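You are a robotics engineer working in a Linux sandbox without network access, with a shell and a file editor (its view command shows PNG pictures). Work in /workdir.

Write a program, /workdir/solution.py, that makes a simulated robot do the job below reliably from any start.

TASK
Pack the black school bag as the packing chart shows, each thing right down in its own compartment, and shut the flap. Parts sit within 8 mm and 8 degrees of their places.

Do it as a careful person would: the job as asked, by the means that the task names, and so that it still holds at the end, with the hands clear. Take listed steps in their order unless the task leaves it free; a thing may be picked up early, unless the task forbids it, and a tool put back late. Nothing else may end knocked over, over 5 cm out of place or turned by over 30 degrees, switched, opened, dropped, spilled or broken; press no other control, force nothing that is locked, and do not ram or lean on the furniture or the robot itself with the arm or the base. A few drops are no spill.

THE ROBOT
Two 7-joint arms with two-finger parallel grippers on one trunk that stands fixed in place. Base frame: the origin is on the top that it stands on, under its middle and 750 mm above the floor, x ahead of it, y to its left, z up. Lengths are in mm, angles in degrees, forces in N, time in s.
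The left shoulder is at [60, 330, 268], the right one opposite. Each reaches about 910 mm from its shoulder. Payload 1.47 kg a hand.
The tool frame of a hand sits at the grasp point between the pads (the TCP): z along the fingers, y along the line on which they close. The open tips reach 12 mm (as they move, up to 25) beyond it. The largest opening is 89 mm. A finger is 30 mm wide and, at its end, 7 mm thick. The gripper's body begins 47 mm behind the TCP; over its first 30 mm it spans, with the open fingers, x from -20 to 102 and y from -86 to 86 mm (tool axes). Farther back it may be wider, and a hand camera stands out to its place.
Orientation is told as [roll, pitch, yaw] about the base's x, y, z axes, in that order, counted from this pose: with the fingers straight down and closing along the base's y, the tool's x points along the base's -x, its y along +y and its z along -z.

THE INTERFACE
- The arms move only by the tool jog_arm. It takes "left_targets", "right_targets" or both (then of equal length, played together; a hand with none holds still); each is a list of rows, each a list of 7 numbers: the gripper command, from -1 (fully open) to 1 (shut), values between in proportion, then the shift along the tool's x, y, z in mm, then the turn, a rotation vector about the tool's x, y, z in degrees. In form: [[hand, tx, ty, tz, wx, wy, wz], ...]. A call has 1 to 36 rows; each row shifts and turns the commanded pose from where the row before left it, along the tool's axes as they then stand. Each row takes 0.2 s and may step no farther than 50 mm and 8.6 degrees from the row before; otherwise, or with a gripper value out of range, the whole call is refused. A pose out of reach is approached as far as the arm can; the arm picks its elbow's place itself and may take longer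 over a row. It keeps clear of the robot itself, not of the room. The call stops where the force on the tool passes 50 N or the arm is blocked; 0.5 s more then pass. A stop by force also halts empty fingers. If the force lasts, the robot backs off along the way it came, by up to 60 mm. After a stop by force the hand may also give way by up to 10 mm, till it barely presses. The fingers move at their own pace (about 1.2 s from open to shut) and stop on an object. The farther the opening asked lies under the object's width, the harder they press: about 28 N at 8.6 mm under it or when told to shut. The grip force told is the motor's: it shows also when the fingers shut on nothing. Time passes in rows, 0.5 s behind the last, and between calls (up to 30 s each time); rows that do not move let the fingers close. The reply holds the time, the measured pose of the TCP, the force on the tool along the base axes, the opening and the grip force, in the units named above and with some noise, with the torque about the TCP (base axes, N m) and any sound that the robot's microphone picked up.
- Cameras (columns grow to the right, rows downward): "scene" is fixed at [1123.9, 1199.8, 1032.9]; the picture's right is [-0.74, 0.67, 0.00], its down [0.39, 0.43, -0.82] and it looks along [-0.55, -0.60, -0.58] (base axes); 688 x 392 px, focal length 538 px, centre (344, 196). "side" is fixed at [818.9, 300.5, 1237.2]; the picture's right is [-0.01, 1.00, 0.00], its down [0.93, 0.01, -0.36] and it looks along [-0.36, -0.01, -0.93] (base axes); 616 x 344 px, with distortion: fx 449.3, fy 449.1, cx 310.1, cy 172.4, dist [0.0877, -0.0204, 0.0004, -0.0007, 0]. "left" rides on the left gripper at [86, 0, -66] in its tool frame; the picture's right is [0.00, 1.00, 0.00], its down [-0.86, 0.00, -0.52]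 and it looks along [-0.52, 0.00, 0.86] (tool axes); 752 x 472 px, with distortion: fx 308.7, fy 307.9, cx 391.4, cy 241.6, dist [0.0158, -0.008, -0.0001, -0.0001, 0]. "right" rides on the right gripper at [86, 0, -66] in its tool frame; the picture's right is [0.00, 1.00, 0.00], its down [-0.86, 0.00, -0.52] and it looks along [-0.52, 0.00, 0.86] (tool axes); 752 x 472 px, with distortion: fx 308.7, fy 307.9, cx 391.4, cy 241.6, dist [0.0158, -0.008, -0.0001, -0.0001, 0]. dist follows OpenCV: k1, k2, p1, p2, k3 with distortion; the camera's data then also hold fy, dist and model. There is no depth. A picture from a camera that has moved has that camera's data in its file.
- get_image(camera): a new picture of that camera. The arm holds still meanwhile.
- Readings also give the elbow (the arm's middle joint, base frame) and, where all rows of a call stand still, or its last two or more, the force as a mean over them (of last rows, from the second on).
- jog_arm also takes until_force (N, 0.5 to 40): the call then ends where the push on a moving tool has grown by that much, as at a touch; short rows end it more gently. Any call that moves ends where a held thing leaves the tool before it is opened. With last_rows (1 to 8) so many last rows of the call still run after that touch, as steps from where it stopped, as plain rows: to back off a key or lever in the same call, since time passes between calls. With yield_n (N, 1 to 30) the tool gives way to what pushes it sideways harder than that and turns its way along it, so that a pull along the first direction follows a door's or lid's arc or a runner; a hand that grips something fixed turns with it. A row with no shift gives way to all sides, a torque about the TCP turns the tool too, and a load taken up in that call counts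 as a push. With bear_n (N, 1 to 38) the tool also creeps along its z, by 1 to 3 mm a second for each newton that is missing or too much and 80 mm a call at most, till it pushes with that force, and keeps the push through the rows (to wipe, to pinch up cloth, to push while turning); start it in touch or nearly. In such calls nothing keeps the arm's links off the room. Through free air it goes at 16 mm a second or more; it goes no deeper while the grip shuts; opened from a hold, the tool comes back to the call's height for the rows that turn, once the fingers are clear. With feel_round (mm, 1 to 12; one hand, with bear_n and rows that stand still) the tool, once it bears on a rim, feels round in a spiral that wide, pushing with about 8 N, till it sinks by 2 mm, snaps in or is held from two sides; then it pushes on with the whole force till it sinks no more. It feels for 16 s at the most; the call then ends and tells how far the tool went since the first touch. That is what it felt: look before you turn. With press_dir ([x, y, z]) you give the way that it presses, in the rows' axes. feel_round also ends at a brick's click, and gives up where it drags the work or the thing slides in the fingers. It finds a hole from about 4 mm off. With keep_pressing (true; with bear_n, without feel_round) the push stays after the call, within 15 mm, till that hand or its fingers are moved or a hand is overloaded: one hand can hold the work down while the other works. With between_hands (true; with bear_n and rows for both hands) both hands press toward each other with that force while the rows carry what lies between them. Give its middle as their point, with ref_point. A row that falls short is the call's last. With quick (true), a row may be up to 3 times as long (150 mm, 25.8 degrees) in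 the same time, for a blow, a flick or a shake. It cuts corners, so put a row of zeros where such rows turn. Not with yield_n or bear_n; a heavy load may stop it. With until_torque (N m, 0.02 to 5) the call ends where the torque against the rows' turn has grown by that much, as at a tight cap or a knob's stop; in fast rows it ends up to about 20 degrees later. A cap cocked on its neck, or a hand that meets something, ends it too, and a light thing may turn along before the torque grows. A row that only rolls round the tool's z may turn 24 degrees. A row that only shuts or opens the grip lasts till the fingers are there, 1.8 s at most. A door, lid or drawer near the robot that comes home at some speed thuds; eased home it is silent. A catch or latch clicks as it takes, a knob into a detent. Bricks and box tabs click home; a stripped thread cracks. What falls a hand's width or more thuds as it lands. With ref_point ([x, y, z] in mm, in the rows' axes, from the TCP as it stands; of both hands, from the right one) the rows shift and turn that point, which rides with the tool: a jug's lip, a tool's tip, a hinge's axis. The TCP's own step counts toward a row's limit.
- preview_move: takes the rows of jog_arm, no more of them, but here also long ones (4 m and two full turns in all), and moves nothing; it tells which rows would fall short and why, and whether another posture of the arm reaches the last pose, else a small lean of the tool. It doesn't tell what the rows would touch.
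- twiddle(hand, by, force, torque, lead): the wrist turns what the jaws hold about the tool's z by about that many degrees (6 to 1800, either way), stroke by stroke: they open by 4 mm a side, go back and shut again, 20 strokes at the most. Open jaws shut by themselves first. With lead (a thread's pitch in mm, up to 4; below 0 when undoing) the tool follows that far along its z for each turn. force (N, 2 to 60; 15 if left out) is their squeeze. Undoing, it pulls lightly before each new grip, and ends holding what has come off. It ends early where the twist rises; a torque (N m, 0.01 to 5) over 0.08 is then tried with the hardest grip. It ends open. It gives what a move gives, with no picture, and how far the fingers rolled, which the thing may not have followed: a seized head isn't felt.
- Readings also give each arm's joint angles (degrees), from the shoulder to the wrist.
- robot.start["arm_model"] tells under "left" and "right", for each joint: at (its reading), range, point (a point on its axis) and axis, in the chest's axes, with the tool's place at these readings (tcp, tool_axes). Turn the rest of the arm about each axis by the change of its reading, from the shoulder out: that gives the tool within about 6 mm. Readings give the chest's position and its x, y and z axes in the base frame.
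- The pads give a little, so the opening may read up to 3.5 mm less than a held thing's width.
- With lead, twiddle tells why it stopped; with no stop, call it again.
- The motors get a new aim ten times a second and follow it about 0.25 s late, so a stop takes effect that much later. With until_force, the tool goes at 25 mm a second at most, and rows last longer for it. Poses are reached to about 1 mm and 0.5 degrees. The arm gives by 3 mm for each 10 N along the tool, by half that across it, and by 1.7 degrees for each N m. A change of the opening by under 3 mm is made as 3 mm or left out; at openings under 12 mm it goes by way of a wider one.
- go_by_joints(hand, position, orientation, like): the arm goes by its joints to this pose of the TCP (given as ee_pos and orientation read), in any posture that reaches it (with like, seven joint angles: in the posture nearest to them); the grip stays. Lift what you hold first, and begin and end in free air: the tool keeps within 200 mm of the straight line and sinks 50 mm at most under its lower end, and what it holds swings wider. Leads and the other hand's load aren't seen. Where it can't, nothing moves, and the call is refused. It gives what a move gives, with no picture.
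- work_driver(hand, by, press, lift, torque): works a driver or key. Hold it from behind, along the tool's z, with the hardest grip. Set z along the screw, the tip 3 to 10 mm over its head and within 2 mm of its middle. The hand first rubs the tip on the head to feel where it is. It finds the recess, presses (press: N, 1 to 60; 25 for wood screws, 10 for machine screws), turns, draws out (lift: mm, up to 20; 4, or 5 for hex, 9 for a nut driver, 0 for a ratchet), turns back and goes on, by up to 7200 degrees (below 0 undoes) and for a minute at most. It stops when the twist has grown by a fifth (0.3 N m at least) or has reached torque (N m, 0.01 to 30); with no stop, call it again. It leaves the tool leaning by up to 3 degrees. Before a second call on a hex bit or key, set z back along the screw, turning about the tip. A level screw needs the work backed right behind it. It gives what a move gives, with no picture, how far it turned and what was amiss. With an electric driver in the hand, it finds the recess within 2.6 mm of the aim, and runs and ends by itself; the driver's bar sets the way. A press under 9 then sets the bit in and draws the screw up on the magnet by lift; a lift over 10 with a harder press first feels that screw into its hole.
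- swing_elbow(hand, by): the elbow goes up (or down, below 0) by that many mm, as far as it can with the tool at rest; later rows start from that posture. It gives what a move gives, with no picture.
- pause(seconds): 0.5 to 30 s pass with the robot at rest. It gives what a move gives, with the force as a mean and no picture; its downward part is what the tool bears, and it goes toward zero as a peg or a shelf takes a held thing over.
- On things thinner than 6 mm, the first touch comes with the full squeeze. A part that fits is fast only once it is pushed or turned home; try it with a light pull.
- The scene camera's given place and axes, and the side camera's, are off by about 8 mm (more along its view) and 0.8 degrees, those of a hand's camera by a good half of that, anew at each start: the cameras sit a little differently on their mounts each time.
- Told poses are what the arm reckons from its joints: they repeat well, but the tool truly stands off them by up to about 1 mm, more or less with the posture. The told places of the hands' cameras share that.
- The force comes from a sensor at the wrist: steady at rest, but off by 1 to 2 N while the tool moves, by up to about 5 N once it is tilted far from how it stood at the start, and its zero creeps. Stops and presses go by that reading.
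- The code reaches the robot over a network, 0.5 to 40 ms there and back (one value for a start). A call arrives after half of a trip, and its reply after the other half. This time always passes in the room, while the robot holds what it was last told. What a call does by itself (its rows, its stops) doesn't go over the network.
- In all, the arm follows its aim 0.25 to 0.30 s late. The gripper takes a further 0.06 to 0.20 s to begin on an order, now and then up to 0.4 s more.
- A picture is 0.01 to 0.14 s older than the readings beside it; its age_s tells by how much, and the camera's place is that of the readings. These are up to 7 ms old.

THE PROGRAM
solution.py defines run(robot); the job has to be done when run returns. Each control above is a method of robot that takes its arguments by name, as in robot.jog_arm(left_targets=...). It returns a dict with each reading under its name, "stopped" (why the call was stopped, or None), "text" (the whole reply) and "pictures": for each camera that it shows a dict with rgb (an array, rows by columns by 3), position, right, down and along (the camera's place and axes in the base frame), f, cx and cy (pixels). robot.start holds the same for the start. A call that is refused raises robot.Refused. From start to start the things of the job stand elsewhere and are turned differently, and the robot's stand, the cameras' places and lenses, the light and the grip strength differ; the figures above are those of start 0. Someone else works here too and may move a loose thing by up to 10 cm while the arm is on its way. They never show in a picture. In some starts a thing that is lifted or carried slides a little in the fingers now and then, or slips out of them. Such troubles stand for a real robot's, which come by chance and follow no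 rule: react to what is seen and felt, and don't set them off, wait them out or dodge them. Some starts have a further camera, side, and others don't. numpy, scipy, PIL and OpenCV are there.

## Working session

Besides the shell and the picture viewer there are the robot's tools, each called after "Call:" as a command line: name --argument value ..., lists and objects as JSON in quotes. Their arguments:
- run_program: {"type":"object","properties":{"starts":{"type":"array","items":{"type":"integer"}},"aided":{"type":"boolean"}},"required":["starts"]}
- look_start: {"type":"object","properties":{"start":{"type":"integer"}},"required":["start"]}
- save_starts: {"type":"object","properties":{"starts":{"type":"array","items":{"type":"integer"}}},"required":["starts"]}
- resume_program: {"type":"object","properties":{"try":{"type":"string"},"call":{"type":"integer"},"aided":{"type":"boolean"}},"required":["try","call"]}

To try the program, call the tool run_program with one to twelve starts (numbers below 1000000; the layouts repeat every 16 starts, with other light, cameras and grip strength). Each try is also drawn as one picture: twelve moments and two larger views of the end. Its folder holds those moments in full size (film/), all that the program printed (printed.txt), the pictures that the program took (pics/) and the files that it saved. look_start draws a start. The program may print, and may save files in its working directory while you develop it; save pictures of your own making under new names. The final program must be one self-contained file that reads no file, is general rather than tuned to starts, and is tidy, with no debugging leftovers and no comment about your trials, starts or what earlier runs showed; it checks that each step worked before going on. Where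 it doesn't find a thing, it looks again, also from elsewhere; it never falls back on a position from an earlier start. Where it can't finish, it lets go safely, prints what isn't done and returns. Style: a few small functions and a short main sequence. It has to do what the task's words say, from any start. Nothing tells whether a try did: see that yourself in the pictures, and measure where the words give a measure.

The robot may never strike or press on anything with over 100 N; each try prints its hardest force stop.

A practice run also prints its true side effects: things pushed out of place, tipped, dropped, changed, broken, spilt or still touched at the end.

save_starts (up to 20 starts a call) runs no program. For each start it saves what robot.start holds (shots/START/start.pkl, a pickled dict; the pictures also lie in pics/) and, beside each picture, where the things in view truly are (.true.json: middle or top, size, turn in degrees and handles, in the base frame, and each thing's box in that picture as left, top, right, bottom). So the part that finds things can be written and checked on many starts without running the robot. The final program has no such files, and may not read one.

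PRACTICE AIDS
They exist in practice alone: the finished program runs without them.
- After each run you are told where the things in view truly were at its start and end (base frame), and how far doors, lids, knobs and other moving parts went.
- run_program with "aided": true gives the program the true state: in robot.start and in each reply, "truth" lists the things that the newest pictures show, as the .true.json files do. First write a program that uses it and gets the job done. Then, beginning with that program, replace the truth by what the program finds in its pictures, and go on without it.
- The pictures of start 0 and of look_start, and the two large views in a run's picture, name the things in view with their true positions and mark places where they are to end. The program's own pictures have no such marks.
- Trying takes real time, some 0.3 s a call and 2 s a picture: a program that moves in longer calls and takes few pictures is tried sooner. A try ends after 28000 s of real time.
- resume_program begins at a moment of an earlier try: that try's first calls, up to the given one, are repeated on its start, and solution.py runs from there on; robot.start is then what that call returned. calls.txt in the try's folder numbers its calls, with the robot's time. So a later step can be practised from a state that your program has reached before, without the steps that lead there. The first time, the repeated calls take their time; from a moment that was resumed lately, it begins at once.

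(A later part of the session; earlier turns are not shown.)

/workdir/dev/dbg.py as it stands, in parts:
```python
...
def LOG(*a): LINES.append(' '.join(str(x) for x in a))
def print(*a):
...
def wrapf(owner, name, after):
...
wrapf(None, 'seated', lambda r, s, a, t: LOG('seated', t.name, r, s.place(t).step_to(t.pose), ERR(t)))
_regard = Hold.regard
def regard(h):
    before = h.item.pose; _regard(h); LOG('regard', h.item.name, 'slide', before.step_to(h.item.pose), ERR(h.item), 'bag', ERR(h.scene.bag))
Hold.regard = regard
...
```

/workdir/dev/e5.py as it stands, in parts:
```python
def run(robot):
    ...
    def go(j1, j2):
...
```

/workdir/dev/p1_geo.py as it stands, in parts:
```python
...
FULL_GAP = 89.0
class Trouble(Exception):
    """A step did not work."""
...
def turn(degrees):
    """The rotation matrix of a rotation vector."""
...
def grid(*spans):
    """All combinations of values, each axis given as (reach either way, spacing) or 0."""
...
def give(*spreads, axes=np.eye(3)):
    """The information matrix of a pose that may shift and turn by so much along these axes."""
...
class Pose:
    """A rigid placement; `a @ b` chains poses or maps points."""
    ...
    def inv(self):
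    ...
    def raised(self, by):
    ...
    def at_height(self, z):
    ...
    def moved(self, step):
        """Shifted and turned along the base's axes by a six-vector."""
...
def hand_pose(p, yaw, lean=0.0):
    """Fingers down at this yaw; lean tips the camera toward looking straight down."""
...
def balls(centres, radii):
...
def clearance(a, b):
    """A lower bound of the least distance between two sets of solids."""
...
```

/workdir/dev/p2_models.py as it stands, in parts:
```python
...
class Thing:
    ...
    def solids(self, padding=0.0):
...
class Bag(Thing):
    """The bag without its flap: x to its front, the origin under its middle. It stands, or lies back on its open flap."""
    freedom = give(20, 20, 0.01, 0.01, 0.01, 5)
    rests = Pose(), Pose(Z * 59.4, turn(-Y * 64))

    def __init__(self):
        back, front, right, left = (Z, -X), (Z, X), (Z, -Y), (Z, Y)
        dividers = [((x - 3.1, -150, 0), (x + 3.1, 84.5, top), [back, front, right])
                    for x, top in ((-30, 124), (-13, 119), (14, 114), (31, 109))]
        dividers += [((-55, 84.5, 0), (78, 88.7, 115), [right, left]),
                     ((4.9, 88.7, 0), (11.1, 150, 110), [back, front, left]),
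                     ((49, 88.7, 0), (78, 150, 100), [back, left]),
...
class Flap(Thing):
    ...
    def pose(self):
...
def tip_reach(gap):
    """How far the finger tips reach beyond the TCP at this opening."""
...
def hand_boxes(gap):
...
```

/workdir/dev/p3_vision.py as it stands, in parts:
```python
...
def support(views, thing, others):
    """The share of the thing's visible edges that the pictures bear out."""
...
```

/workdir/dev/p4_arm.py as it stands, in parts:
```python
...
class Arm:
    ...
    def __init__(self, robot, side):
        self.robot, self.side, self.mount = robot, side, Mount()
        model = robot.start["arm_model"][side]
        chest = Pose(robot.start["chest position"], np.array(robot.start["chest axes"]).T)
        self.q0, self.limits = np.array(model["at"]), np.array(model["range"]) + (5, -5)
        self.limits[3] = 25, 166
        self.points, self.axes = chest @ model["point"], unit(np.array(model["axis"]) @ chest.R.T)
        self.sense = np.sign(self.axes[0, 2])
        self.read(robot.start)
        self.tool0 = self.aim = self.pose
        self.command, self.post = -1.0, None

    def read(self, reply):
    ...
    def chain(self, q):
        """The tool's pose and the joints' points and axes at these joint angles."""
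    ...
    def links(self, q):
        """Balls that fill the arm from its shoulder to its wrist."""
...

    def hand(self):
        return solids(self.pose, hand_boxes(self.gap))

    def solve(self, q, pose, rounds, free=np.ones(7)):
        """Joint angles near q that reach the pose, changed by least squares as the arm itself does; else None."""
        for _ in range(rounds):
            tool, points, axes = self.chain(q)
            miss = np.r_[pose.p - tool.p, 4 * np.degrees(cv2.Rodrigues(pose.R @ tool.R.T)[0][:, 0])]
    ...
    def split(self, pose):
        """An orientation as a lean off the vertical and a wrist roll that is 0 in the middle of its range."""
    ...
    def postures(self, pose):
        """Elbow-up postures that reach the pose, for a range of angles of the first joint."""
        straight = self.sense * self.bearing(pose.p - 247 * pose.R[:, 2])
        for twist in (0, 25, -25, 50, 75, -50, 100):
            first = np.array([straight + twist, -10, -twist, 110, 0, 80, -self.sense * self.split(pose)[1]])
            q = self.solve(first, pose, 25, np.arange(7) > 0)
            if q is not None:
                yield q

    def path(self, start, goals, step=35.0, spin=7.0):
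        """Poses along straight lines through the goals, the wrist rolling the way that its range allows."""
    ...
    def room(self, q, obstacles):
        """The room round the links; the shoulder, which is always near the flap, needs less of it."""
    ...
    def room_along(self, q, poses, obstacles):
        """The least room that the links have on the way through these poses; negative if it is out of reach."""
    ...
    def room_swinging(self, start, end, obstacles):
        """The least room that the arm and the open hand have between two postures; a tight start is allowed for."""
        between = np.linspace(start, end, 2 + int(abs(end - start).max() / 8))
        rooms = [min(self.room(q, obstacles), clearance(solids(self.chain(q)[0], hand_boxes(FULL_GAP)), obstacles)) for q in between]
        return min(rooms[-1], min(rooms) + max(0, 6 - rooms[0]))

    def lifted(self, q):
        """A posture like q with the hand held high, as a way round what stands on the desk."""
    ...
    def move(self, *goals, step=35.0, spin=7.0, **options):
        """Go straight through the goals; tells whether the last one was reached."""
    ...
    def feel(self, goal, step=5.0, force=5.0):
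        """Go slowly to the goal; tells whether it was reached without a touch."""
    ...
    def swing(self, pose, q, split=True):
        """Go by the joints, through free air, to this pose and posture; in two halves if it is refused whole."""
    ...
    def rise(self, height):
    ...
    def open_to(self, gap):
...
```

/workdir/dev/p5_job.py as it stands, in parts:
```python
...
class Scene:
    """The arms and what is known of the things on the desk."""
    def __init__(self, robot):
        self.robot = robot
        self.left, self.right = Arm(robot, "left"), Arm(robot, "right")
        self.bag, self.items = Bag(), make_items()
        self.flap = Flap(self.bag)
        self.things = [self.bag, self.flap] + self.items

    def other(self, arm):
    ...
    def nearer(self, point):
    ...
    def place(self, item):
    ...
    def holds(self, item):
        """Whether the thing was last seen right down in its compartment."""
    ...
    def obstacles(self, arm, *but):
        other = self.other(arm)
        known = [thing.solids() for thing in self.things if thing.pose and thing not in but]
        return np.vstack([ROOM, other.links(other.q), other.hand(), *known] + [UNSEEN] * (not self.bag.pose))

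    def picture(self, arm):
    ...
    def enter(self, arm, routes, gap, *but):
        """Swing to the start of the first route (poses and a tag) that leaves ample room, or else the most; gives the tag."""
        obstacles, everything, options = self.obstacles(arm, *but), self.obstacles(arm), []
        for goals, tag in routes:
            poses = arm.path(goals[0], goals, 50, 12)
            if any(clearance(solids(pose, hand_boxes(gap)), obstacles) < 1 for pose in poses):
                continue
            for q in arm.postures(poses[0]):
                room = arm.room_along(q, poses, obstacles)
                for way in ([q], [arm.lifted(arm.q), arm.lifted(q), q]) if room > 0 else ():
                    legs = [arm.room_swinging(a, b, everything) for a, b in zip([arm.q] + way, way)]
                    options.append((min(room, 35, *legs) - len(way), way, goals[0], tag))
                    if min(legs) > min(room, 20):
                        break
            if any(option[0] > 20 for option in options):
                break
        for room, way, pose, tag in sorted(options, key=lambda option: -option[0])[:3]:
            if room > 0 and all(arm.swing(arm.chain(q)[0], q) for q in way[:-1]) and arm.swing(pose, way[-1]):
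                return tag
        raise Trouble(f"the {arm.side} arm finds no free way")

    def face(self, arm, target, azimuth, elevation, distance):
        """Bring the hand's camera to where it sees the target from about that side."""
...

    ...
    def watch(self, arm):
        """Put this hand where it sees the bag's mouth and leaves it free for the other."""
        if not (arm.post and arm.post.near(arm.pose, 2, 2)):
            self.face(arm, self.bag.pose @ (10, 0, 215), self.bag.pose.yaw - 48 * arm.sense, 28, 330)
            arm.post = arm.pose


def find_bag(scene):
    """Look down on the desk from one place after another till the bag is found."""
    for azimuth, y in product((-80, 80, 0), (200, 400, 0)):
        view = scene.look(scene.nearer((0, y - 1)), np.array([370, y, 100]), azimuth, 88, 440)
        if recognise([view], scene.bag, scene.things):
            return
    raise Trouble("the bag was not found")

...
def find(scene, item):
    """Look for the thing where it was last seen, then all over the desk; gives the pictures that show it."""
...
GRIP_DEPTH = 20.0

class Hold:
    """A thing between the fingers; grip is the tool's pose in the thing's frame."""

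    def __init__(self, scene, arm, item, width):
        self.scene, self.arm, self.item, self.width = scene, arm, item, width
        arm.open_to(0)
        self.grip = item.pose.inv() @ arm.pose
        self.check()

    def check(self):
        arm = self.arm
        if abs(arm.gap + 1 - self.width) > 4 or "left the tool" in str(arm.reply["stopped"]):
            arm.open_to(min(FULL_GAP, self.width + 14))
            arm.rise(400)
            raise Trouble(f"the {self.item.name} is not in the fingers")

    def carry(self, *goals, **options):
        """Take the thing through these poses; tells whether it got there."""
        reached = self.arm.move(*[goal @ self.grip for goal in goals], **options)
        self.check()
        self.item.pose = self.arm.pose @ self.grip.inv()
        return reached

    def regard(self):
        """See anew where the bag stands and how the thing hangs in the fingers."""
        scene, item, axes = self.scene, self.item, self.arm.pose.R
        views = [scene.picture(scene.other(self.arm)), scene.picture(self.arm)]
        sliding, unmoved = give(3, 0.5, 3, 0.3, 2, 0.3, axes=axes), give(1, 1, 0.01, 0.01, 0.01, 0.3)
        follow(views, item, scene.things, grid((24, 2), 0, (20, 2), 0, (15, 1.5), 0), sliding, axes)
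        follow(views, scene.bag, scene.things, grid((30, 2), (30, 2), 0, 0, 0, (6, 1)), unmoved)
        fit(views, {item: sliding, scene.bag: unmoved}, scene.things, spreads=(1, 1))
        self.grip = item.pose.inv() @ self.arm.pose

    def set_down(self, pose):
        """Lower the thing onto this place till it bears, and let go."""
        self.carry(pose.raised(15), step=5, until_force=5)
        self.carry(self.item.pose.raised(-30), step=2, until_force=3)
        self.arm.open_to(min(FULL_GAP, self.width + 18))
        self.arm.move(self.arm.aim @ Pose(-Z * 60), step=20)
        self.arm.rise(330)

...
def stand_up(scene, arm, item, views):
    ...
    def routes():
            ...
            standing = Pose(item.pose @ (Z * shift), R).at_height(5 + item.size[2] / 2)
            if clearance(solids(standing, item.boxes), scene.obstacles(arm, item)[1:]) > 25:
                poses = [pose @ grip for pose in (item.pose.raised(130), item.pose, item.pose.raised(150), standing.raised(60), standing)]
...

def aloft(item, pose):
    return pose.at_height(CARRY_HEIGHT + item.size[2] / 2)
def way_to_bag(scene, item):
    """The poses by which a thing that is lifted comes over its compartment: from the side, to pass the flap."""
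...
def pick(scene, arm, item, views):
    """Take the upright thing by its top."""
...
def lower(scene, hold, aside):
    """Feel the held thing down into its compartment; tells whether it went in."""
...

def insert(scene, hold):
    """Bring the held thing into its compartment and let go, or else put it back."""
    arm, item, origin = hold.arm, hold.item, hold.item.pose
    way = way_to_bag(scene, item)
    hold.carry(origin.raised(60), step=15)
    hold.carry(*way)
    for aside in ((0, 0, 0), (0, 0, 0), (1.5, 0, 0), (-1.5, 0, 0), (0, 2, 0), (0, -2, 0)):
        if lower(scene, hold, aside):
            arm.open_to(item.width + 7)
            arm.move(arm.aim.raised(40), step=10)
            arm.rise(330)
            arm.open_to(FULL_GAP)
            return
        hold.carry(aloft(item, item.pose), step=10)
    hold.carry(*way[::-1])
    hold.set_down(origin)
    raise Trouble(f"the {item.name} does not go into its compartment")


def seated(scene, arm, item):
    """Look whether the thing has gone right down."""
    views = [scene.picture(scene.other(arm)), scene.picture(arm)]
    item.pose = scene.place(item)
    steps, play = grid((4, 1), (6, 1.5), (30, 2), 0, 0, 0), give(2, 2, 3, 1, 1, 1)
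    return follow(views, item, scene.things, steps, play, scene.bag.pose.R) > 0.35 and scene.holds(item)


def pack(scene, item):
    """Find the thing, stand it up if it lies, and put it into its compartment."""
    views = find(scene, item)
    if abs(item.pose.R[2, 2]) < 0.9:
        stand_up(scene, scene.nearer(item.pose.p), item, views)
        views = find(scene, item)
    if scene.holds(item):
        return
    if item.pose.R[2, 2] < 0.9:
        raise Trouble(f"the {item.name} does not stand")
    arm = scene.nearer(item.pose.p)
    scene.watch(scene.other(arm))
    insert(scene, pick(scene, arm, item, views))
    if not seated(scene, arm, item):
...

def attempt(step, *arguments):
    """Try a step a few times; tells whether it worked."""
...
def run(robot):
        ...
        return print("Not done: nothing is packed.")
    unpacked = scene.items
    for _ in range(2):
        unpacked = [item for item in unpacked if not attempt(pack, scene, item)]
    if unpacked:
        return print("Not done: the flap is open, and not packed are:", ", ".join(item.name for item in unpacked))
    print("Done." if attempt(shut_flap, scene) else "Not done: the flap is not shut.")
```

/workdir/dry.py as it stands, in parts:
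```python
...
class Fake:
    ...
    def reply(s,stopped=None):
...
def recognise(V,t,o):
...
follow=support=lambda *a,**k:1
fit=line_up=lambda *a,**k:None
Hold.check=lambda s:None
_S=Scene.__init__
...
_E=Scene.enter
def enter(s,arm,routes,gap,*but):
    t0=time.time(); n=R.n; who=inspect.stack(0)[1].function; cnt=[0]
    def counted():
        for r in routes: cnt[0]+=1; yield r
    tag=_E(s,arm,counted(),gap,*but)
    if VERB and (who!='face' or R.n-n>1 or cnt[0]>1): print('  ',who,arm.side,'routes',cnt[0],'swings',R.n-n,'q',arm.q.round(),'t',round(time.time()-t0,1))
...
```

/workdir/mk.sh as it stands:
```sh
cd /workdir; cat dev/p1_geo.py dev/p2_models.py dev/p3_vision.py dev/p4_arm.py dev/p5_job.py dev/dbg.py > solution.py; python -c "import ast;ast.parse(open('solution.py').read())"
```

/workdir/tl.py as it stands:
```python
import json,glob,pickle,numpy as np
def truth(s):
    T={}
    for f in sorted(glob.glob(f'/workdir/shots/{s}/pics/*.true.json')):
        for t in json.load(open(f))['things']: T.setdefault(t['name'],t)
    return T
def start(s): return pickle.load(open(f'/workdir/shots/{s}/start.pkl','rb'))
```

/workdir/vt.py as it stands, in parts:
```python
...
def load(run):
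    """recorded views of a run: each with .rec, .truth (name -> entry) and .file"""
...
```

View /workdir/start0/pics/000_side.png

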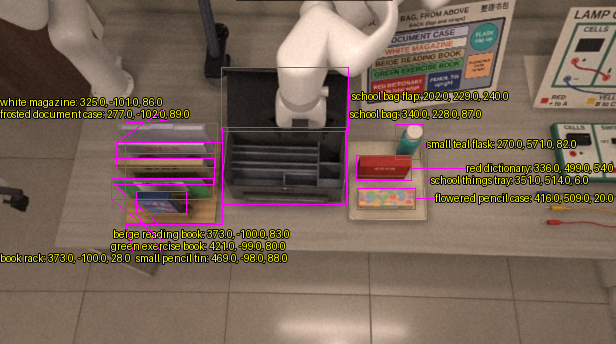

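```bash
cd /workdir && python - <<'E'
s=open('dev/p4_arm.py').read()
s=s.replace("self.command, self.post = -1.0, None","self.command, self.post, self.load = -1.0, None, None")
s=s.replace('''    def hand(self):
        return solids(self.pose, hand_boxes(self.gap))
''','''    def hand(self):
        return solids(self.pose, hand_boxes(self.gap))

    def swept(self, pose):
        """The open hand at this pose, and a ball round it that is sure to contain what it holds."""
        return np.vstack([solids(pose, hand_boxes(FULL_GAP)), balls([pose.p], [norm(self.load.size) - 25 if self.load else 0])])
''')
s=s.replace("clearance(solids(self.chain(q)[0], hand_boxes(FULL_GAP)), obstacles)) for q in between]","clearance(self.swept(self.chain(q)[0]), obstacles)) for q in between]")
s=s.replace("The least room that the arm and the open hand have","The least room that the arm and the hand have")
open('dev/p4_arm.py','w').write(s)

s=open('dev/p5_job.py').read()
s=s.replace("self.things = [self.bag, self.flap] + self.items\n","self.things, self.packed = [self.bag, self.flap] + self.items, []\n")
s=s.replace("if thing.pose and thing not in but]","if thing.pose and thing not in (arm.load, *but)]")
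s=s.replace('''            arm.post = arm.pose
''','''            arm.post = arm.pose

    def track_bag(self, views):
        """Keep up with the bag and what is in it, in case it has been moved."""
        seen = follow(views, self.bag, self.things, grid((30, 2), (30, 2), 0, 0, 0, (6, 1)), self.bag.unmoved) > 0.25
        if not (seen or recognise(views, self.bag, self.things)):
            raise Trouble("the bag is not where it was seen")
        for item in self.packed:
            item.pose = self.place(item)
''')
a=s.index("class Hold:"); b=s.index("def aloft(")
s=s[:a]+'''class Hold:
    """A thing between the fingers; grip is the tool's pose in the thing's frame. After trouble it is put back."""

    def __init__(self, scene, arm, item, width):
        self.scene, self.arm, self.item, self.width, self.origin = scene, arm, item, width, item.pose
        arm.open_to(0)
        arm.load, self.grip = item, item.pose.inv() @ arm.pose
        self.check()

    def __enter__(self):
        return self

    def __exit__(self, *trouble):
        if self.arm.load:
            self.carry(aloft(self.item, self.item.pose), aloft(self.item, self.origin))
            self.set_down(self.origin)

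    def let_go(self, slack):
        self.arm.load = None
        self.arm.open_to(self.width + slack)

    def check(self):
        arm = self.arm
        if abs(arm.gap + 1 - self.width) > 4 or "left the tool" in str(arm.reply["stopped"]):
            self.let_go(14)
            arm.rise(400)
            raise Trouble(f"the {self.item.name} is not in the fingers")
        self.item.pose = arm.pose @ self.grip.inv()

    def carry(self, *goals, **options):
        """Take the thing through these poses; tells whether it got there."""
        reached = self.arm.move(*[goal @ self.grip for goal in goals], **options)
        self.check()
        return reached

    def regard(self, with_bag=True):
        """See anew how the thing hangs in the fingers and where the bag stands."""
        scene, item, axes = self.scene, self.item, self.arm.pose.R
        views = [scene.picture(scene.other(self.arm)), scene.picture(self.arm)]
        sliding = give(3, 0.5, 3, 0.3, 2, 0.3, axes=axes)
        follow(views, item, scene.things, grid((24, 2), 0, (20, 2), 0, (15, 1.5), 0), sliding, axes)
        if with_bag:
            scene.track_bag(views)
            fit(views, {item: sliding, scene.bag: scene.bag.unmoved}, scene.things, spreads=(1, 1))
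        self.grip = item.pose.inv() @ self.arm.pose

    def set_down(self, pose):
        """Lower the thing onto this place till it bears, and let go."""
        self.carry(pose.raised(15), step=5, until_force=5)
        self.carry(self.item.pose.raised(-30), step=2, until_force=3)
        self.let_go(18)
        self.arm.move(self.arm.aim @ Pose(-Z * 60), step=20)
        self.arm.rise(330)


def take(scene, arm, item, views, grip, width):
    """Come down on the thing from over it, looking on the way whether it is still there, and grip it."""
    arm.open_to(width + 20)
    for height in (GRIP_DEPTH + 25, 0):
        views = views + [scene.picture(arm)]
        follow(views[-1:], item, scene.things, grid((4, 1), (4, 1), 0, 0, 0, 0), item.freedom)
        there = support(views[-1:], item, scene.things) > 0.25
        fit(views, {item: item.freedom}, scene.things)
        goal = (item.pose @ grip).raised(height)
        if not (there and (arm.move(goal) if height else arm.feel(goal))):
            arm.rise(330)
            raise Trouble(f"the {item.name} is not where it was seen")
    return Hold(scene, arm, item, width)


def stand_up(scene, arm, item, views):
    """Take a lying thing by its top end and stand it on the other, within the place where it lay."""
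    lying = item.pose
    up = lying.R[2] if item.round else np.round(lying.R[2])
    across = np.cross(up, Z)
    width = item.width if item.round else abs(across) @ item.size

    def ways_to_it():
        for lean in np.radians((40, 28, 15)):
            fingers = -np.sin(lean) * Z - np.cos(lean) * up
            tips = Pose(Z * (item.size[2] / 2 - 26) - up * 3, np.array([np.cross(across, fingers), across, fingers]).T)
            grip = tips @ Pose(-Z * tip_reach(width))
            yield [lying.raised(height) @ grip for height in (130, 0, 290)], grip

    def ways_down(grip):
        for shift, yaw in product((45, 0, -45), (-90, -45, 90, 135, -135, 45, 180, 0)):
            standing = Pose(lying @ (Z * shift), turn(Z * yaw) @ np.array([up, -across, Z])).at_height(5 + item.size[2] / 2)
            if clearance(solids(standing, item.boxes), scene.obstacles(arm)[1:]) > 25:
                hand = standing @ grip
                yield [hand.raised(200), hand, hand @ Pose(-Z * 60), (hand @ Pose(-Z * 60)).at_height(330)], standing
    if width > FULL_GAP - 6:
        raise Trouble(f"the {item.name} lies too flat to be gripped")
    with take(scene, arm, item, views, scene.enter(arm, ways_to_it(), width + 20, item), width) as hold:
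        hold.carry(lying.raised(290), step=25)
        standing = scene.enter(arm, ways_down(hold.grip), width + 18)
        hold.carry(standing.raised(60))
        hold.regard(with_bag=False)
        hold.set_down(standing)


'''+s[b:]
a=s.index("def insert("); b=s.index("def attempt(")
s=s[:a]+'''def insert(scene, hold):
    """Bring the held thing into its compartment and let go."""
    arm, item = hold.arm, hold.item
    way = way_to_bag(scene, item)
    hold.carry(item.pose.raised(60), step=15)
    hold.carry(*way)
    for aside in ((0, 0, 0), (0, 0, 0), (1.5, 0, 0), (-1.5, 0, 0), (0, 2, 0), (0, -2, 0)):
        if lower(scene, hold, aside):
            hold.let_go(7)
            arm.move(arm.aim.raised(40), step=10)
            arm.rise(330)
            arm.open_to(FULL_GAP)
            return
        hold.carry(aloft(item, item.pose), step=10)
    raise Trouble(f"the {item.name} does not go into its compartment")


def seated(scene, arm, item):
    """Look whether the thing has gone right down."""
    views = [scene.picture(scene.other(arm)), scene.picture(arm)]
    scene.track_bag(views)
    item.pose = scene.place(item)
    steps, play = grid((4, 1), (6, 1.5), (30, 2), 0, 0, 0), give(2, 2, 3, 1, 1, 1)
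    return follow(views, item, scene.things, steps, play, scene.bag.pose.R) > 0.35 and scene.holds(item)


def pack(scene, item):
    """Find the thing, stand it up if it lies, and put it into its compartment."""
    views = find(scene, item)
    if abs(item.pose.R[2, 2]) < 0.9:
        stand_up(scene, scene.nearer(item.pose.p), item, views)
        views = find(scene, item)
    if item.pose.R[2, 2] < 0.9:
        raise Trouble(f"the {item.name} does not stand")
    if not scene.holds(item):
        arm = scene.nearer(item.pose.p)
        scene.watch(scene.other(arm))
        with pick(scene, arm, item, views) as hold:
            insert(scene, hold)
        if not seated(scene, arm, item):
            raise Trouble(f"the {item.name} is not seen down in its compartment")
    scene.packed.append(item)


def see_flap(scene):
    """Look how far the flap is open."""
    scene.watch(scene.left)
    views, flap = [scene.picture(scene.left)], scene.flap

    def merit(angle):
        flap.angle = angle
        return support(views, flap, scene.things)
    flap.angle = max(range(0, 151, 1), key=merit)
    return flap.angle


def lead_flap(scene):
    """Take the flap's right edge loosely between the fingers, lead it down and slip out from under it."""
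    arm, bag = scene.right, scene.bag

    def routes():
        for radius, (yaw, lean) in product((90, 115), ((90, -45), (-90, 45), (90, -33), (-90, 33), (90, -58), (-90, 58))):
            def hand(angle, out):
                hinge = bag.pose @ Pose((-59, 0, 177), turn(-Y * angle))
                return Pose(hinge @ (radius, -152 - out, 0), (bag.pose @ hand_pose((0, 0, 0), yaw, lean)).R)
            poses = [hand(150, 45).raised(120), hand(150, 45), *[hand(angle, 0) for angle in range(150, 24, -25)], hand(25, 50)]
            yield poses, poses
    arm.open_to(FULL_GAP)
    poses = scene.enter(arm, routes(), FULL_GAP, scene.flap)
    arm.move(poses[1])
    arm.move(*poses[2:-1], step=8, until_force=10)
    arm.move(poses[-1], step=10)
    arm.rise(350)


def shut_flap(scene):
    lead_flap(scene)
    if see_flap(scene) > 3:
        raise Trouble("the flap is not seen shut")


'''+s[b:]
s=s.replace('''    unpacked = scene.items
    for _ in range(2):
        unpacked = [item for item in unpacked if not attempt(pack, scene, item)]
    if unpacked:
        return print("Not done: the flap is open, and not packed are:", ", ".join(item.name for item in unpacked))
''','''    for item in scene.items * 2:
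        item in scene.packed or attempt(pack, scene, item)
    unpacked = [item.name for item in scene.items if item not in scene.packed]
    if unpacked:
        return print("Not done: the flap is open, and not packed are:", ", ".join(unpacked))
''')
s=s.replace("if any(clearance(solids(pose, hand_boxes(gap)), obstacles) < 1","if any(clearance(solids(pose, hand_boxes(min(gap, FULL_GAP))), obstacles) < 1")
open('dev/p5_job.py','w').write(s)
s=open('dev/p2_models.py').read()
s=s.replace("    freedom = give(20, 20, 0.01, 0.01, 0.01, 5)\n","    freedom, unmoved = give(20, 20, 0.01, 0.01, 0.01, 5), give(1, 1, 0.01, 0.01, 0.01, 0.3)\n")
open('dev/p2_models.py','w').write(s)
s=open('dev/dbg.py').read()
s=s.replace("def regard(h):\n    before = h.item.pose; _regard(h);","def regard(h, **k):\n    before = h.item.pose; _regard(h, **k);")
s=s.replace("_regard = Hold.regard","wrapf(None, 'see_flap', lambda r, s: LOG('flap', r, SPY.truth.get('school bag flap', {}).get('now')))\n_regard = Hold.regard")
open('dev/dbg.py','w').write(s)
s=open('dry.py').read()
s=s.replace("Hold.check=lambda s:None","def _chk(s): s.item.pose=s.arm.pose@s.grip.inv()\nHold.check=_chk\nsee_flap=lambda s:0")
open('dry.py','w').write(s)
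E
export OMP_NUM_THREADS=1
(timeout 560 python dry.py 0 1 3 4 5 6 7 8 v > /tmp/dA.txt 2>&1 &) ; timeout 560 python dry.py 9 10 11 12 13 14 15 v > /tmp/dB.txt 2>&1; sleep 25; grep -E "stand_up|calls|Done|Not|pack:|Error|lead" /tmp/dA.txt /tmp/dB.txt -h | cut -c1-170
```

```text
   stand_up left routes 2 swings 1 q [ -20.   12.  -26.  114.   25.   78. -146.] t 0.1
   stand_up left routes 10 swings 1 q [ 24.  14. -26.  96. -40. 114. -51.] t 0.3
   lead_flap right routes 3 swings 1 q [ 34. -44.  21. 143.  41.  57. 128.] t 0.3
Done.
   calls 195 cpu 12 worst (9, 'left', array([ -22.,   26.,  -23.,  118.,   34.,   63., -156.]), ['__init__', 'take', 'stand_up', 'pack']) []
   stand_up left routes 2 swings 1 q [   7.   21.  -55.  111.   36.   82. -150.] t 0.1
   stand_up left routes 2 swings 3 q [ -5.  17.   3.  90. -47. 116. -51.] t 0.1
   lead_flap right routes 4 swings 1 q [136. -74. -43. 143. -55.  71.  24.] t 0.3
Done.
   calls 197 cpu 10 worst (10, 'left', array([-14.,  16.,  -2.,  76.,  24., 124.,  36.]), ['enter', 'enter', 'face', 'watch']) []
   stand_up left routes 1 swings 1 q [ -27.   21.  -28.  106.   35.   90. -150.] t 0.1
   stand_up left routes 1 swings 1 q [ 69. -49. -51. 129. -81. 113. -66.] t 0.2
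   lead_flap right routes 4 swings 1 q [136. -73. -43. 142. -56.  71.  27.] t 0.3
Done.
   calls 194 cpu 11 worst (9, 'left', array([-31., -26.,  -0., 133.,  -1.,  75., -31.]), ['enter', 'enter', 'face', 'look']) []
   stand_up left routes 3 swings 1 q [  12.   10.  -51.  118.   21.   67. -140.] t 0.1
pack: the left arm finds no free way
   stand_up left routes 3 swings 1 q [  12.   12.  -52.  119.   23.   65. -142.] t 0.1
pack: the left arm finds no free way
pack: the left arm finds no free way
pack: the left arm finds no free way
pack: the left arm finds no free way
pack: the left arm finds no free way
Not done: the flap is open, and not packed are: flowered pencil case
   calls 198 cpu 17 worst (11, 'left', array([  1.,  -5., -25., 127.,  -3.,  60., -22.]), ['enter', 'enter', 'face', 'look']) []
   stand_up left routes 3 swings 1 q [  13.    8.  -51.  120.   20.   66. -139.] t 0.1
pack: the left arm finds no free way
   stand_up left routes 3 swings 1 q [  13.   10.  -51.  121.   22.   64. -141.] t 0.1
pack: the left arm finds no free way
pack: the left arm finds no free way
pack: the left arm finds no free way
pack: the left arm finds no free way
pack: the left arm finds no free way
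Not done: the flap is open, and not packed are: flowered pencil case
   calls 198 cpu 11 worst (9, 'left', array([   5.,   31.,  -41.,  124.,   43.,   50., -158.]), ['carry', 'set_down', '__exit__', 'stand_up']) [('short', 'left', array([ 
   stand_up left routes 2 swings 1 q [   3.   17.  -53.  114.   34.   80. -147.] t 0.1
   stand_up left routes 2 swings 3 q [ -7.  13.   3.  96. -48. 113. -52.] t 0.1
   lead_flap right routes 12 swings 1 q [ 34. -49.  20. 145.  41.  59. 128.] t 0.9
Done.
   calls 197 cpu 10 worst (14, 'left', array([ -11.,   21.,  -59.,   56.,   42.,  132., -131.]), ['<genexpr>', 'enter', 'enter', 'stand_up']) []
   stand_up left routes 2 swings 1 q [ -19.   13.  -26.  113.   27.   77. -143.] t 0.1
   stand_up left routes 4 swings 1 q [ 13. -18. -67. 121.  46.  80.  69.] t 0.2
   lead_flap right routes 4 swings 1 q [133. -73. -44. 143. -53.  69.  20.] t 0.3
Done.
   calls 194 cpu 10 worst (7, 'left', array([ -21.,   25.,  -23.,  117.,   35.,   64., -152.]), ['feel', 'take', 'stand_up', 'pack']) []
   stand_up left routes 1 swings 1 q [ -21.   26.  -30.   99.   35.   94. -153.] t 0.1
   stand_up left routes 1 swings 1 q [ 72. -42. -54. 125. -77. 108. -65.] t 0.2
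   lead_flap right routes 12 swings 1 q [130. -77. -38. 145. -48.  74.  17.] t 0.6
Done.
   calls 195 cpu 11 worst (7, 'left', array([ -23.,   20.,  -31.,   82.,   33.,  114., -143.]), ['carry', 'stand_up', 'pack', 'attempt']) []
   stand_up left routes 3 swings 1 q [ -14.    7.  -25.  119.   15.   66. -139.] t 0.2
   stand_up left routes 2 swings 3 q [ -5.  22.   4.  92. -55. 121. -50.] t 0.1
   lead_flap right routes 4 swings 1 q [142. -72. -44. 142. -60.  73.  33.] t 0.4
Done.
   calls 197 cpu 11 worst (8, 'left', array([ -18.,   13.,  -29.,   59.,   18.,  120., -131.]), ['<genexpr>', 'enter', 'enter', 'stand_up']) [('short', 'right', array([ -
   stand_up left routes 1 swings 1 q [ -20.   26.  -30.  100.   34.   94. -153.] t 0.1
   stand_up left routes 1 swings 1 q [ 73. -41. -55. 125. -76. 109. -64.] t 0.2
   lead_flap right routes 12 swings 1 q [143. -75. -39. 142. -59.  78.  36.] t 0.5
Done.
   calls 195 cpu 12 worst (10, 'left', array([-29.,  -8.,  -0., 103.,  -0.,  84., 151.]), ['carry', 'insert', 'pack', 'attempt']) []
   stand_up left routes 3 swings 1 q [  13.    8.  -51.  119.   19.   67. -142.] t 0.2
pack: the left arm finds no free way
   stand_up left routes 3 swings 1 q [  13.   10.  -51.  120.   21.   65. -144.] t 0.1
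pack: the left arm finds no free way
pack: the left arm finds no free way
pack: the left arm finds no free way
pack: the left arm finds no free way
pack: the left arm finds no free way
Not done: the flap is open, and not packed are: flowered pencil case
   calls 198 cpu 11 worst (9, 'left', array([-12.,  16.,  -2.,  75.,  24., 125.,  36.]), ['look_round', 'find', 'pack', 'attempt']) []
   stand_up left routes 3 swings 1 q [  10.   10.  -51.  118.   22.   67. -138.] t 0.2
pack: the left arm finds no free way
   stand_up left routes 3 swings 1 q [  10.   12.  -51.  119.   23.   65. -140.] t 0.1
pack: the left arm finds no free way
pack: the left arm finds no free way
pack: the left arm finds no free way
pack: the left arm finds no free way
pack: the left arm finds no free way
Not done: the flap is open, and not packed are: flowered pencil case
   calls 198 cpu 7 worst (9, 'left', array([-17., -32.,  -1., 140., -13.,  69.,  77.]), ['enter', 'enter', 'face', 'look']) []
   stand_up left routes 2 swings 1 q [ -17.   15.  -27.  110.   25.   80. -148.] t 0.2
   stand_up left routes 2 swings 3 q [ -5.  16.   3.  91. -46. 116. -51.] t 0.1
   lead_flap right routes 3 swings 1 q [ 28. -44.  21. 142.  43.  60. 121.] t 0.3
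Done.
   calls 197 cpu 12 worst (11, 'left', array([-34., -40.,  -0., 136., -10.,  77.,  58.]), ['enter', 'enter', 'face', 'look']) []
   stand_up left routes 2 swings 1 q [ -19.   16.  -27.  108.   25.   81. -149.] t 0.1
   stand_up left routes 10 swings 1 q [ 23.  16. -26.  94. -40. 114. -52.] t 0.3
   lead_flap right routes 1 swings 3 q [-21. -50.  34. 140.  69.  96.  77.] t 0.3
Done.
   calls 197 cpu 6 worst (10, 'left', array([-21., -26., -19., 122., -10.,  84., -38.]), ['enter', 'enter', 'face', 'look']) []
   stand_up left routes 1 swings 1 q [ -22.   26.  -30.  100.   35.   93. -152.] t 0.1
   stand_up left routes 3 swings 1 q [-23.  27. -39.  74.  45. 127.  38.] t 0.2
   lead_flap right routes 12 swings 3 q [ 40. -44.  21. 144.  35.  51. -39.] t 1.4
Done.
   calls 196 cpu 12 worst (9, 'left', array([-35., -15.,   9., 110.,   2.,  85.,  55.]), ['carry', 'insert', 'pack', 'attempt']) []
```

```bash
cd /workdir && cat > d1.py <<'E'
exec(open('/workdir/dry.py').read().split("if __name__")[0]); VERB=False
CNT=[0]
def probe(s,arm,routes,gap,*but):
    who=inspect.stack(0)[1].function
    if who==WHO: CNT[0]+=1
    if who!=WHO or CNT[0]<K: return _E(s,arm,routes,gap,*but)
    ob=s.obstacles(arm,*but); ev=s.obstacles(arm)
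    for i,(goals,tag) in enumerate(routes):
        if i>=N: break
        poses=arm.path(goals[0],goals,50,12)
        hc=[clearance(solids(p,hand_boxes(gap)),ob) for p in poses]; out=[]
        for q in arm.postures(poses[0]):
            q0=q; rm=99
            for k,p in enumerate(poses):
                q1=arm.solve(q,p,6)
                if q1 is None: out.append(f'{q0[0]:.0f}:ik@{k}{q.round()}'); break
                q=q1; r=arm.room(q,ob)
                if r<rm: rm=r; w=(k,int(np.argmin([clearance(l[None],ob) for l in arm.links(q)])),q[1].round())
            else: out.append(f'{q0[0]:.0f}:{rm:.0f}@{w[0]}b{w[1]}j{w[2]}s{arm.room_swinging(arm.q,q0,ev):.0f}')
        print(i,'hand',round(min(hc)),'@',np.argmin(hc),'/',len(poses),*out[:6])
    import os; sys.stdout.flush(); os._exit(0)
Scene.enter=probe
WHO,K,N=sys.argv[2],int(sys.argv[3]),int(sys.argv[4]); R=Fake(int(sys.argv[1])); run(R)
E
export OMP_NUM_THREADS=1; python d1.py 5 stand_up 1 3 | cut -c1-220;  python d1.py 5 stand_up 2 16 | cut -c1-200; python d1.py 4 stand_up 1 3 | cut -c1-220
```

```text
0 hand 11 @ 3 / 10 -46:-157@9b0j16.0s-151 -21:-44@3b2j37.0s-31 -71:-220@3b0j37.0s-220 4:ik@3[   2.   47.  -58.  103.   55.   97. -169.] -96:-136@3b0j49.0s-220
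1 hand 14 @ 3 / 10 -42:-139@9b0j8.0s-136 -17:-22@3b0j28.0s-12 -67:-220@0b0j15.0s-220 8:-3@3b4j36.0s40 -92:-162@3b0j36.0s-220
2 hand 18 @ 3 / 10 -37:-114@9b0j-0.0s-113 -12:6@3b0j21.0s12 -62:-220@8b0j0.0s-214 13:55@3b3j26.0s46 38:-3@3b4j38.0s39 -87:-187@3b0j26.0s-220
0 hand 1 @ 6 / 12 7:8@6b21j13.0s-12 32:8@6b21j14.0s-15 -18:-19@3b0j1.0s-17 57:8@6b21j19.0s-14 82:8@6b21j-34.0s-7 -43:-154@10b0j-11.0s-140
1 hand 56 @ 5 / 12 -3:-64@7b4j45.0s25 22:-77@7b4j47.0s26 -28:-127@7b6j51.0s-69 47:-92@7b5j58.0s15
2 hand 39 @ 5 / 12 -51:-195@11b0j48.0s-173 -26:-173@7b2j65.0s-74 -76:-211@7b0j59.0s-220
3 hand -13 @ 6 / 12 -63:-220@6b0j21.0s-218 -38:-148@7b0j24.0s-118 -88:-158@5b0j22.0s-220 -13:-63@7b0j31.0s9 12:-43@7b6j39.0s42 -113:-45@5b0j28.0s-220
4 hand -9 @ 7 / 12 -8:ik@3[  -4.  -37.  -18.  165. -131.   39.  -46.] 17:ik@2[  18.  -52.  -36.  165. -122.   51.  -69.] -33:ik@4[ -22.  -28.    3.  165. -139.   38.  -27.] 42:ik@1[  42.  -76.  -47.  
5 hand 56 @ 5 / 12
6 hand -36 @ 4 / 12 -60:ik@7[-65.  -9.   7. 166. 114.  65.  23.] -35:ik@7[-37. -10. -21. 165. 113.  61.  21.] -85:ik@6[-95.  -6.  43. 162. 121.  66.  21.] -10:ik@7[ -3. -15. -56. 165. 111.  53.  18.] 
7 hand 56 @ 5 / 12
8 hand -13 @ 7 / 12 14:10@5b21j14.0s-9 39:10@5b21j16.0s-12 -11:10@5b1j16.0s-4 64:10@5b21j21.0s-11 89:-32@7b0j-33.0s-4 -36:-121@11b0j-13.0s-110
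9 hand 55 @ 5 / 12 2:-78@7b4j46.0s29 27:-71@7b4j48.0s29 -23:-124@7b6j52.0s-46 52:-89@7b5j59.0s18
10 hand 38 @ 5 / 12 -48:-180@11b0j37.0s-162 -23:-130@7b2j54.0s-44 -73:-219@5b0j43.0s-220 -98:-137@7b0j62.0s-220
11 hand -29 @ 5 / 12 -60:-220@7b0j16.0s-209 -35:-131@7b0j18.0s-105 -85:-168@5b0j17.0s-220 -10:-24@7b0j25.0s17 15:-18@5b21j-33.0s54 -110:-40@0b2j-13.0s-220
12 hand -32 @ 7 / 12 5:ik@1[   5.  -51.  -13.  164. -103.   44.  -73.] 30:ik@1[  30.  -60.  -30.  165. -108.   64.  -78.] -20:ik@2[ -20.  -45.    5.  165. -110.   29.  -55.]
13 hand 56 @ 5 / 12
14 hand -13 @ 5 / 12 -54:ik@1[-54. -50.  12. 163. 101.  47.  72.] -29:ik@2[-28. -45.  -7. 165. 106.  32.  56.] -79:ik@1[-79. -58.  29. 164. 106.  67.  77.] -4:ik@4[ -7. -36. -33. 166. 121.  31.  25.]
15 hand 56 @ 5 / 12
0 hand 11 @ 3 / 10 -47:-160@9b0j17.0s-156 -22:-75@9b0j20.0s-68 -72:-198@8b0j20.0s-197 3:ik@3[   1.   50.  -61.  101.   57.  100. -169.] -97:-192@3b0j51.0s-199
1 hand 14 @ 3 / 10 -43:-149@9b0j9.0s-146 -18:-61@3b0j29.0s-53 -68:-196@9b0j11.0s-194 7:32@3b6j38.0s40 -93:-196@3b0j38.0s-199
2 hand 18 @ 3 / 10 -38:-132@9b0j1.0s-131 -13:-39@3b0j22.0s-29 -63:-192@9b0j1.0s-189 12:60@0b1j10.0s45 -88:-198@3b0j28.0s-199
```

```bash
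cd /workdir && python - <<'E'
s=open('dev/p4_arm.py').read()
s=s.replace("for twist in (0, 25, -25, 50, 75, -50, 100):","for twist in (0, 25, -25, 50, 38, 12, 62, 75, -50, 100):")
open('dev/p4_arm.py','w').write(s)
s=open('dev/p5_job.py').read()
a=s.index("    def enter("); b=s.index("    def face(")
s=s[:a]+'''    def starts(self, arm, routes, gap, *but):
        """The postures from which the arm can follow these routes (poses and a tag), each with the room that it leaves."""
        obstacles = self.obstacles(arm, *but)
        for goals, tag in routes:
            poses = arm.path(goals[0], goals, 50, 12)
            if all(clearance(solids(pose, hand_boxes(min(gap, FULL_GAP))), obstacles) > 1 for pose in poses):
                rooms = ((arm.room_along(q, poses, obstacles), q) for q in arm.postures(poses[0]))
                yield from ((room, q, goals[0], tag) for room, q in rooms if room > 0)

    def enter(self, arm, routes, gap, *but):
        """Swing to the start of the first route that leaves ample room, or else the most; gives its tag."""
        obstacles, options = self.obstacles(arm), []
        for room, q, pose, tag in self.starts(arm, routes, gap, *but):
            for way in ([q], [arm.lifted(arm.q), arm.lifted(q), q]):
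                legs = [arm.room_swinging(a, b, obstacles) for a, b in zip([arm.q] + way, way)]
                options.append((min(room, *legs) - len(way), way, pose, tag))
                if min(legs) > min(room, 20):
                    break
            if options[-1][0] > 20:
                break
        for room, way, pose, tag in sorted(options, key=lambda option: -option[0])[:3]:
            if room > 0 and all(arm.swing(arm.chain(q)[0], q) for q in way[:-1]) and arm.swing(pose, way[-1]):
                return tag
        raise Trouble(f"the {arm.side} arm finds no free way")

'''+s[b:]
s=s.replace('''        for lean in np.radians((40, 28, 15)):''','''        for lean in np.radians((40, 34, 28, 22, 15)):''')
s=s.replace('''            yield [lying.raised(height) @ grip for height in (130, 0, 290)], grip
''','''            if any(start[0] > 12 for start in scene.starts(arm, ways_down(grip), width + 18, item)):
                yield [lying.raised(height) @ grip for height in (130, 0, 290)], grip
''')
s=s.replace("scene.obstacles(arm)[1:]) > 25","scene.obstacles(arm, item)[1:]) > 25")
open('dev/p5_job.py','w').write(s)
s=open('dry.py').read()
s=s.replace("tag=_E(s,arm,counted(),gap,*but)","tag=_E(s,arm,counted(),gap,*but)")
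open('dry.py','w').write(s)
E
cat > dall.sh <<'E'
export OMP_NUM_THREADS=1
timeout 560 python dry.py 0 1 3 4 5 6 7 8 v > /tmp/dA.txt 2>&1 &
timeout 560 python dry.py 9 10 11 12 13 14 15 v > /tmp/dB.txt 2>&1; wait
grep -E "$1|calls|Not|pack:|Error" /tmp/dA.txt /tmp/dB.txt -h | sed 's/array//g; s/  */ /g' | cut -c1-130
E
sh dall.sh stand_up
```

```text
 stand_up left routes 2 swings 1 q [ -22. 17. -27. 109. 29. 84. -150.] t 0.2
 stand_up left routes 4 swings 1 q [-12. -12. -46. 120. 46. 85. 68.] t 0.3
 calls 194 cpu 12 worst (6, 'left', ([ -24., 31., -24., 113., 37., 71., -159.]), ['feel', 'take', 'stand_up', 'pack']) []
 stand_up left routes 2 swings 1 q [ -7. 22. -43. 107. 36. 87. -150.] t 0.2
 stand_up left routes 4 swings 1 q [ -9. -11. -46. 119. 48. 83. 69.] t 0.3
 calls 194 cpu 13 worst (5, 'left', ([-18., -29., -19., 124., -10., 85., -33.]), ['enter', 'enter', 'face', 'look']) []
 stand_up left routes 1 swings 1 q [ -27. 21. -28. 106. 35. 90. -150.] t 0.1
 stand_up left routes 1 swings 1 q [ 56. -39. -46. 130. -74. 100. -69.] t 0.4
 calls 194 cpu 15 worst (5, 'left', ([-34., -10., -0., 120., -0., 70., 146.]), ['enter', 'enter', 'pick', 'pack']) []
 stand_up left routes 4 swings 1 q [ 9. 17. -54. 113. 30. 76. -148.] t 0.3
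 stand_up left routes 24 swings 1 q [ 12. 21. -11. 89. -45. 119. -50.] t 0.8
 calls 195 cpu 23 worst (3, 'left', ([ 11., 41., -9., 88., -36., 107., -35.]), ['set_down', 'stand_up', 'pack', 'attempt']) []
 stand_up left routes 3 swings 1 q [ -4. 17. -41. 111. 30. 80. -148.] t 0.2
 stand_up left routes 1 swings 1 q [ 79. -40. -57. 130. -84. 114. -59.] t 0.4
 calls 194 cpu 14 worst (6, 'left', ([ -8., 32., -36., 115., 41., 68., -160.]), ['__init__', 'take', 'stand_up', 'pack']) [('short
 stand_up left routes 2 swings 1 q [ -11. 18. -41. 111. 35. 85. -149.] t 0.2
 stand_up left routes 4 swings 1 q [ -1. -13. -56. 118. 44. 84. 69.] t 0.4
 calls 194 cpu 15 worst (7, 'left', ([-16., -36., -1., 142., -13., 71., 77.]), ['enter', 'enter', 'face', 'look']) []
 stand_up left routes 2 swings 1 q [ -8. 20. -42. 108. 36. 86. -150.] t 0.2
 stand_up left routes 4 swings 1 q [-10. -11. -46. 119. 47. 84. 69.] t 0.3
 calls 194 cpu 15 worst (6, 'left', ([-22., -27., -0., 125., -12., 77., 70.]), ['enter', 'enter', 'face', 'look']) []
 stand_up left routes 1 swings 1 q [ -21. 26. -30. 99. 35. 94. -153.] t 0.1
 stand_up left routes 1 swings 1 q [ 47. -26. -42. 126. -66. 90. -70.] t 0.1
 calls 194 cpu 14 worst (7, 'left', ([ -23., 20., -31., 82., 33., 114., -143.]), ['carry', 'stand_up', 'pack', 'attempt']) []
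 stand_up left routes 3 swings 1 q [ -6. 19. -42. 108. 30. 82. -151.] t 0.4
 stand_up left routes 10 swings 1 q [ 23. 17. -27. 93. -40. 114. -53.] t 0.4
 calls 195 cpu 13 worst (9, 'left', ([-18., -34., -1., 141., -13., 70., 76.]), ['enter', 'enter', 'face', 'look']) [('short', 'rig
 stand_up left routes 1 swings 1 q [ -20. 26. -30. 100. 34. 94. -153.] t 0.1
 stand_up left routes 1 swings 1 q [ 48. -26. -42. 126. -65. 91. -69.] t 0.2
 calls 194 cpu 13 worst (6, 'left', ([-33., -39., -1., 135., -11., 77., 58.]), ['enter', 'enter', 'face', 'look']) []
 stand_up left routes 3 swings 1 q [ -3. 18. -41. 109. 29. 82. -151.] t 0.3
 stand_up left routes 10 swings 1 q [ 0. 17. 3. 90. -43. 120. -47.] t 0.4
 calls 195 cpu 14 worst (6, 'left', ([-14., -35., -1., 141., -13., 71., 79.]), ['enter', 'enter', 'face', 'look']) []
 stand_up left routes 3 swings 1 q [ -7. 18. -41. 109. 32. 81. -147.] t 0.3
 stand_up left routes 1 swings 1 q [ 75. -42. -57. 131. -87. 113. -61.] t 0.3
 calls 194 cpu 4 worst (6, 'left', ([-19., -25., -0., 124., -12., 78., 73.]), ['enter', 'enter', 'face', 'look']) []
 stand_up left routes 1 swings 1 q [ -33. 23. -14. 101. 29. 91. -150.] t 0.1
 stand_up left routes 2 swings 1 q [ -7. 11. 2. 93. -39. 109. -53.] t 0.0
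 calls 195 cpu 12 worst (10, 'left', ([ -35., 17., -14., 84., 29., 112., -141.]), ['carry', 'stand_up', 'pack', 'attempt']) []
 stand_up left routes 2 swings 1 q [ -20. 21. -28. 103. 29. 88. -153.] t 0.1
 stand_up left routes 4 swings 1 q [-11. -10. -46. 118. 48. 85. 68.] t 0.3
 calls 194 cpu 4 worst (9, 'left', ([ -22., 34., -25., 108., 36., 74., -161.]), ['feel', 'take', 'stand_up', 'pack']) []
 stand_up left routes 1 swings 1 q [ -22. 26. -30. 100. 35. 93. -152.] t 0.1
 stand_up left routes 3 swings 1 q [-23. 27. -39. 74. 45. 127. 38.] t 0.5
 calls 194 cpu 15 worst (9, 'left', ([-35., -15., 9., 110., 2., 85., 55.]), ['carry', 'insert', 'pack', 'attempt']) []
```

```bash
cd /workdir && sh mk.sh && wc -l solution.py
```

```text
1177 solution.py
```

Call:
run_program --starts '[0,1]' --aided true

```text
start 0: the program ran to its end; ended at 43 s after 24 calls; force stops 0; side effects: sb flap is still touched; picture: runs/012_start0/film.png
truly, at the start (base frame, mm): school bag middle [340.0, 228.0, 87.0], turned 89.0 degrees; frosted document case middle [277.0, -102.0, 89.0], turned 91.0 degrees; white magazine middle [325.0, -101.0, 86.0], turned 91.0 degrees; beige reading book middle [373.0, -100.0, 83.0], turned 91.0 degrees; green exercise book middle [421.0, -99.0, 80.0], turned 91.0 degrees; red dictionary middle [336.0, 499.0, 54.0], turned 91.0 degrees; small pencil tin middle [469.0, -98.0, 88.0], turned 91.0 degrees; small teal flask middle [270.0, 571.0, 82.0], turned 91.0 degrees; flowered pencil case middle [416.0, 509.0, 20.0], turned -179.0 degrees; school bag flap middle [202.0, 229.0, 240.0], turned to 150.0 degrees (shut 0.0, open 150.0); school things tray middle [351.0, 514.0, 6.0], turned 91.0 degrees; book rack middle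 [373.0, -100.0, 28.0], turned 91.0 degrees
truly, at the end (base frame, mm): school bag middle [343.0, 230.0, 87.0], turned 88.0 degrees; frosted document case middle [277.0, -102.0, 89.0], turned 91.0 degrees; white magazine middle [325.0, -101.0, 86.0], turned 91.0 degrees; beige reading book middle [373.0, -100.0, 83.0], turned 91.0 degrees; green exercise book middle [421.0, -99.0, 80.0], turned 91.0 degrees; red dictionary middle [336.0, 499.0, 54.0], turned 91.0 degrees; small pencil tin middle [469.0, -98.0, 88.0], turned 91.0 degrees; small teal flask middle [270.0, 571.0, 82.0], turned 91.0 degrees; flowered pencil case middle [416.0, 509.0, 20.0], turned -179.0 degrees; school bag flap middle [205.0, 235.0, 240.0], turned to 150.0 degrees (shut 0.0, open 150.0)
truly, parts that move: school bag flap turns from 0 (shut) to 150 (open) degrees: 150 at the start, 150 to 150 on the way, 150 at the end
[5] ['the left upper arm leant on something, up to 10 N'] | [7] ['the left upper arm leant on something, up to 5 N'] | [8] survey: the left arm finds no free way | [13] ['the left upper arm leant on something, up to 6 N'] | [16] survey: the left arm finds no free way | [24] survey: the left arm finds no free way | [24] Not done: nothing is packed. cpu 23

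start 1: the program ran to its end; ended at 479 s after 307 calls; force stops 0; side effects: none; picture: runs/012_start1/film.png
truly, at the start (base frame, mm): school bag middle [329.0, 214.0, 87.0], turned 88.0 degrees; frosted document case middle [276.0, -94.0, 89.0], turned 78.0 degrees; white magazine middle [323.0, -104.0, 86.0], turned 78.0 degrees; beige reading book middle [369.0, -114.0, 83.0], turned 78.0 degrees; green exercise book middle [416.0, -124.0, 80.0], turned 78.0 degrees; red dictionary middle [361.0, 490.0, 54.0], turned 93.0 degrees; small pencil tin middle [463.0, -134.0, 88.0], turned 78.0 degrees; small teal flask middle [292.0, 559.0, 82.0], turned 93.0 degrees; flowered pencil case middle [441.0, 503.0, 20.0], turned -177.0 degrees; school bag flap middle [191.0, 219.0, 240.0], turned to 150.0 degrees (shut 0.0, open 150.0); book rack middle [369.0, -114.0, 28.0], turned 78.0 degrees
truly, at the end (base frame, mm): school bag middle [328.0, 216.0, 87.0], turned 87.0 degrees; frosted document case middle [282.0, 185.0, 87.0], turned 87.0 degrees; white magazine middle [305.0, 182.0, 84.0], turned 87.0 degrees; beige reading book middle [327.0, 184.0, 81.0], turned 87.0 degrees; green exercise book middle [348.0, 184.0, 78.0], turned 86.0 degrees; red dictionary middle [379.0, 133.0, 90.0], turned 87.0 degrees; small pencil tin middle [385.0, 255.0, 86.0], turned 86.0 degrees; small teal flask middle [308.0, 334.0, 84.0], turned 42.0 degrees; flowered pencil case middle [364.0, 331.0, 85.0], turned 86.0 degrees; school bag flap middle [190.0, 223.0, 240.0], turned to 150.0 degrees (shut 0.0, open 150.0); book rack middle [369.0, -114.0, 28.0], turned 78.0 degrees; school things tray middle [375.0, 506.0, 6.0], turned 93.0 degrees
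truly, parts that move: school bag flap turns from 0 (shut) to 150 (open) degrees: 150 at the start, 146.8 to 150 on the way, 150 at the end
[68] ['the left upper arm leant on something, up to 5 N'] | [70] ['the left upper arm leant on something, up to 37 N'] | [71] ['the left upper arm leant on something, up to 34 N'] | [72] ['the left upper arm leant on something, up to 24 N'] | [255] blocked white magazine | [307] Done. cpu 62
```

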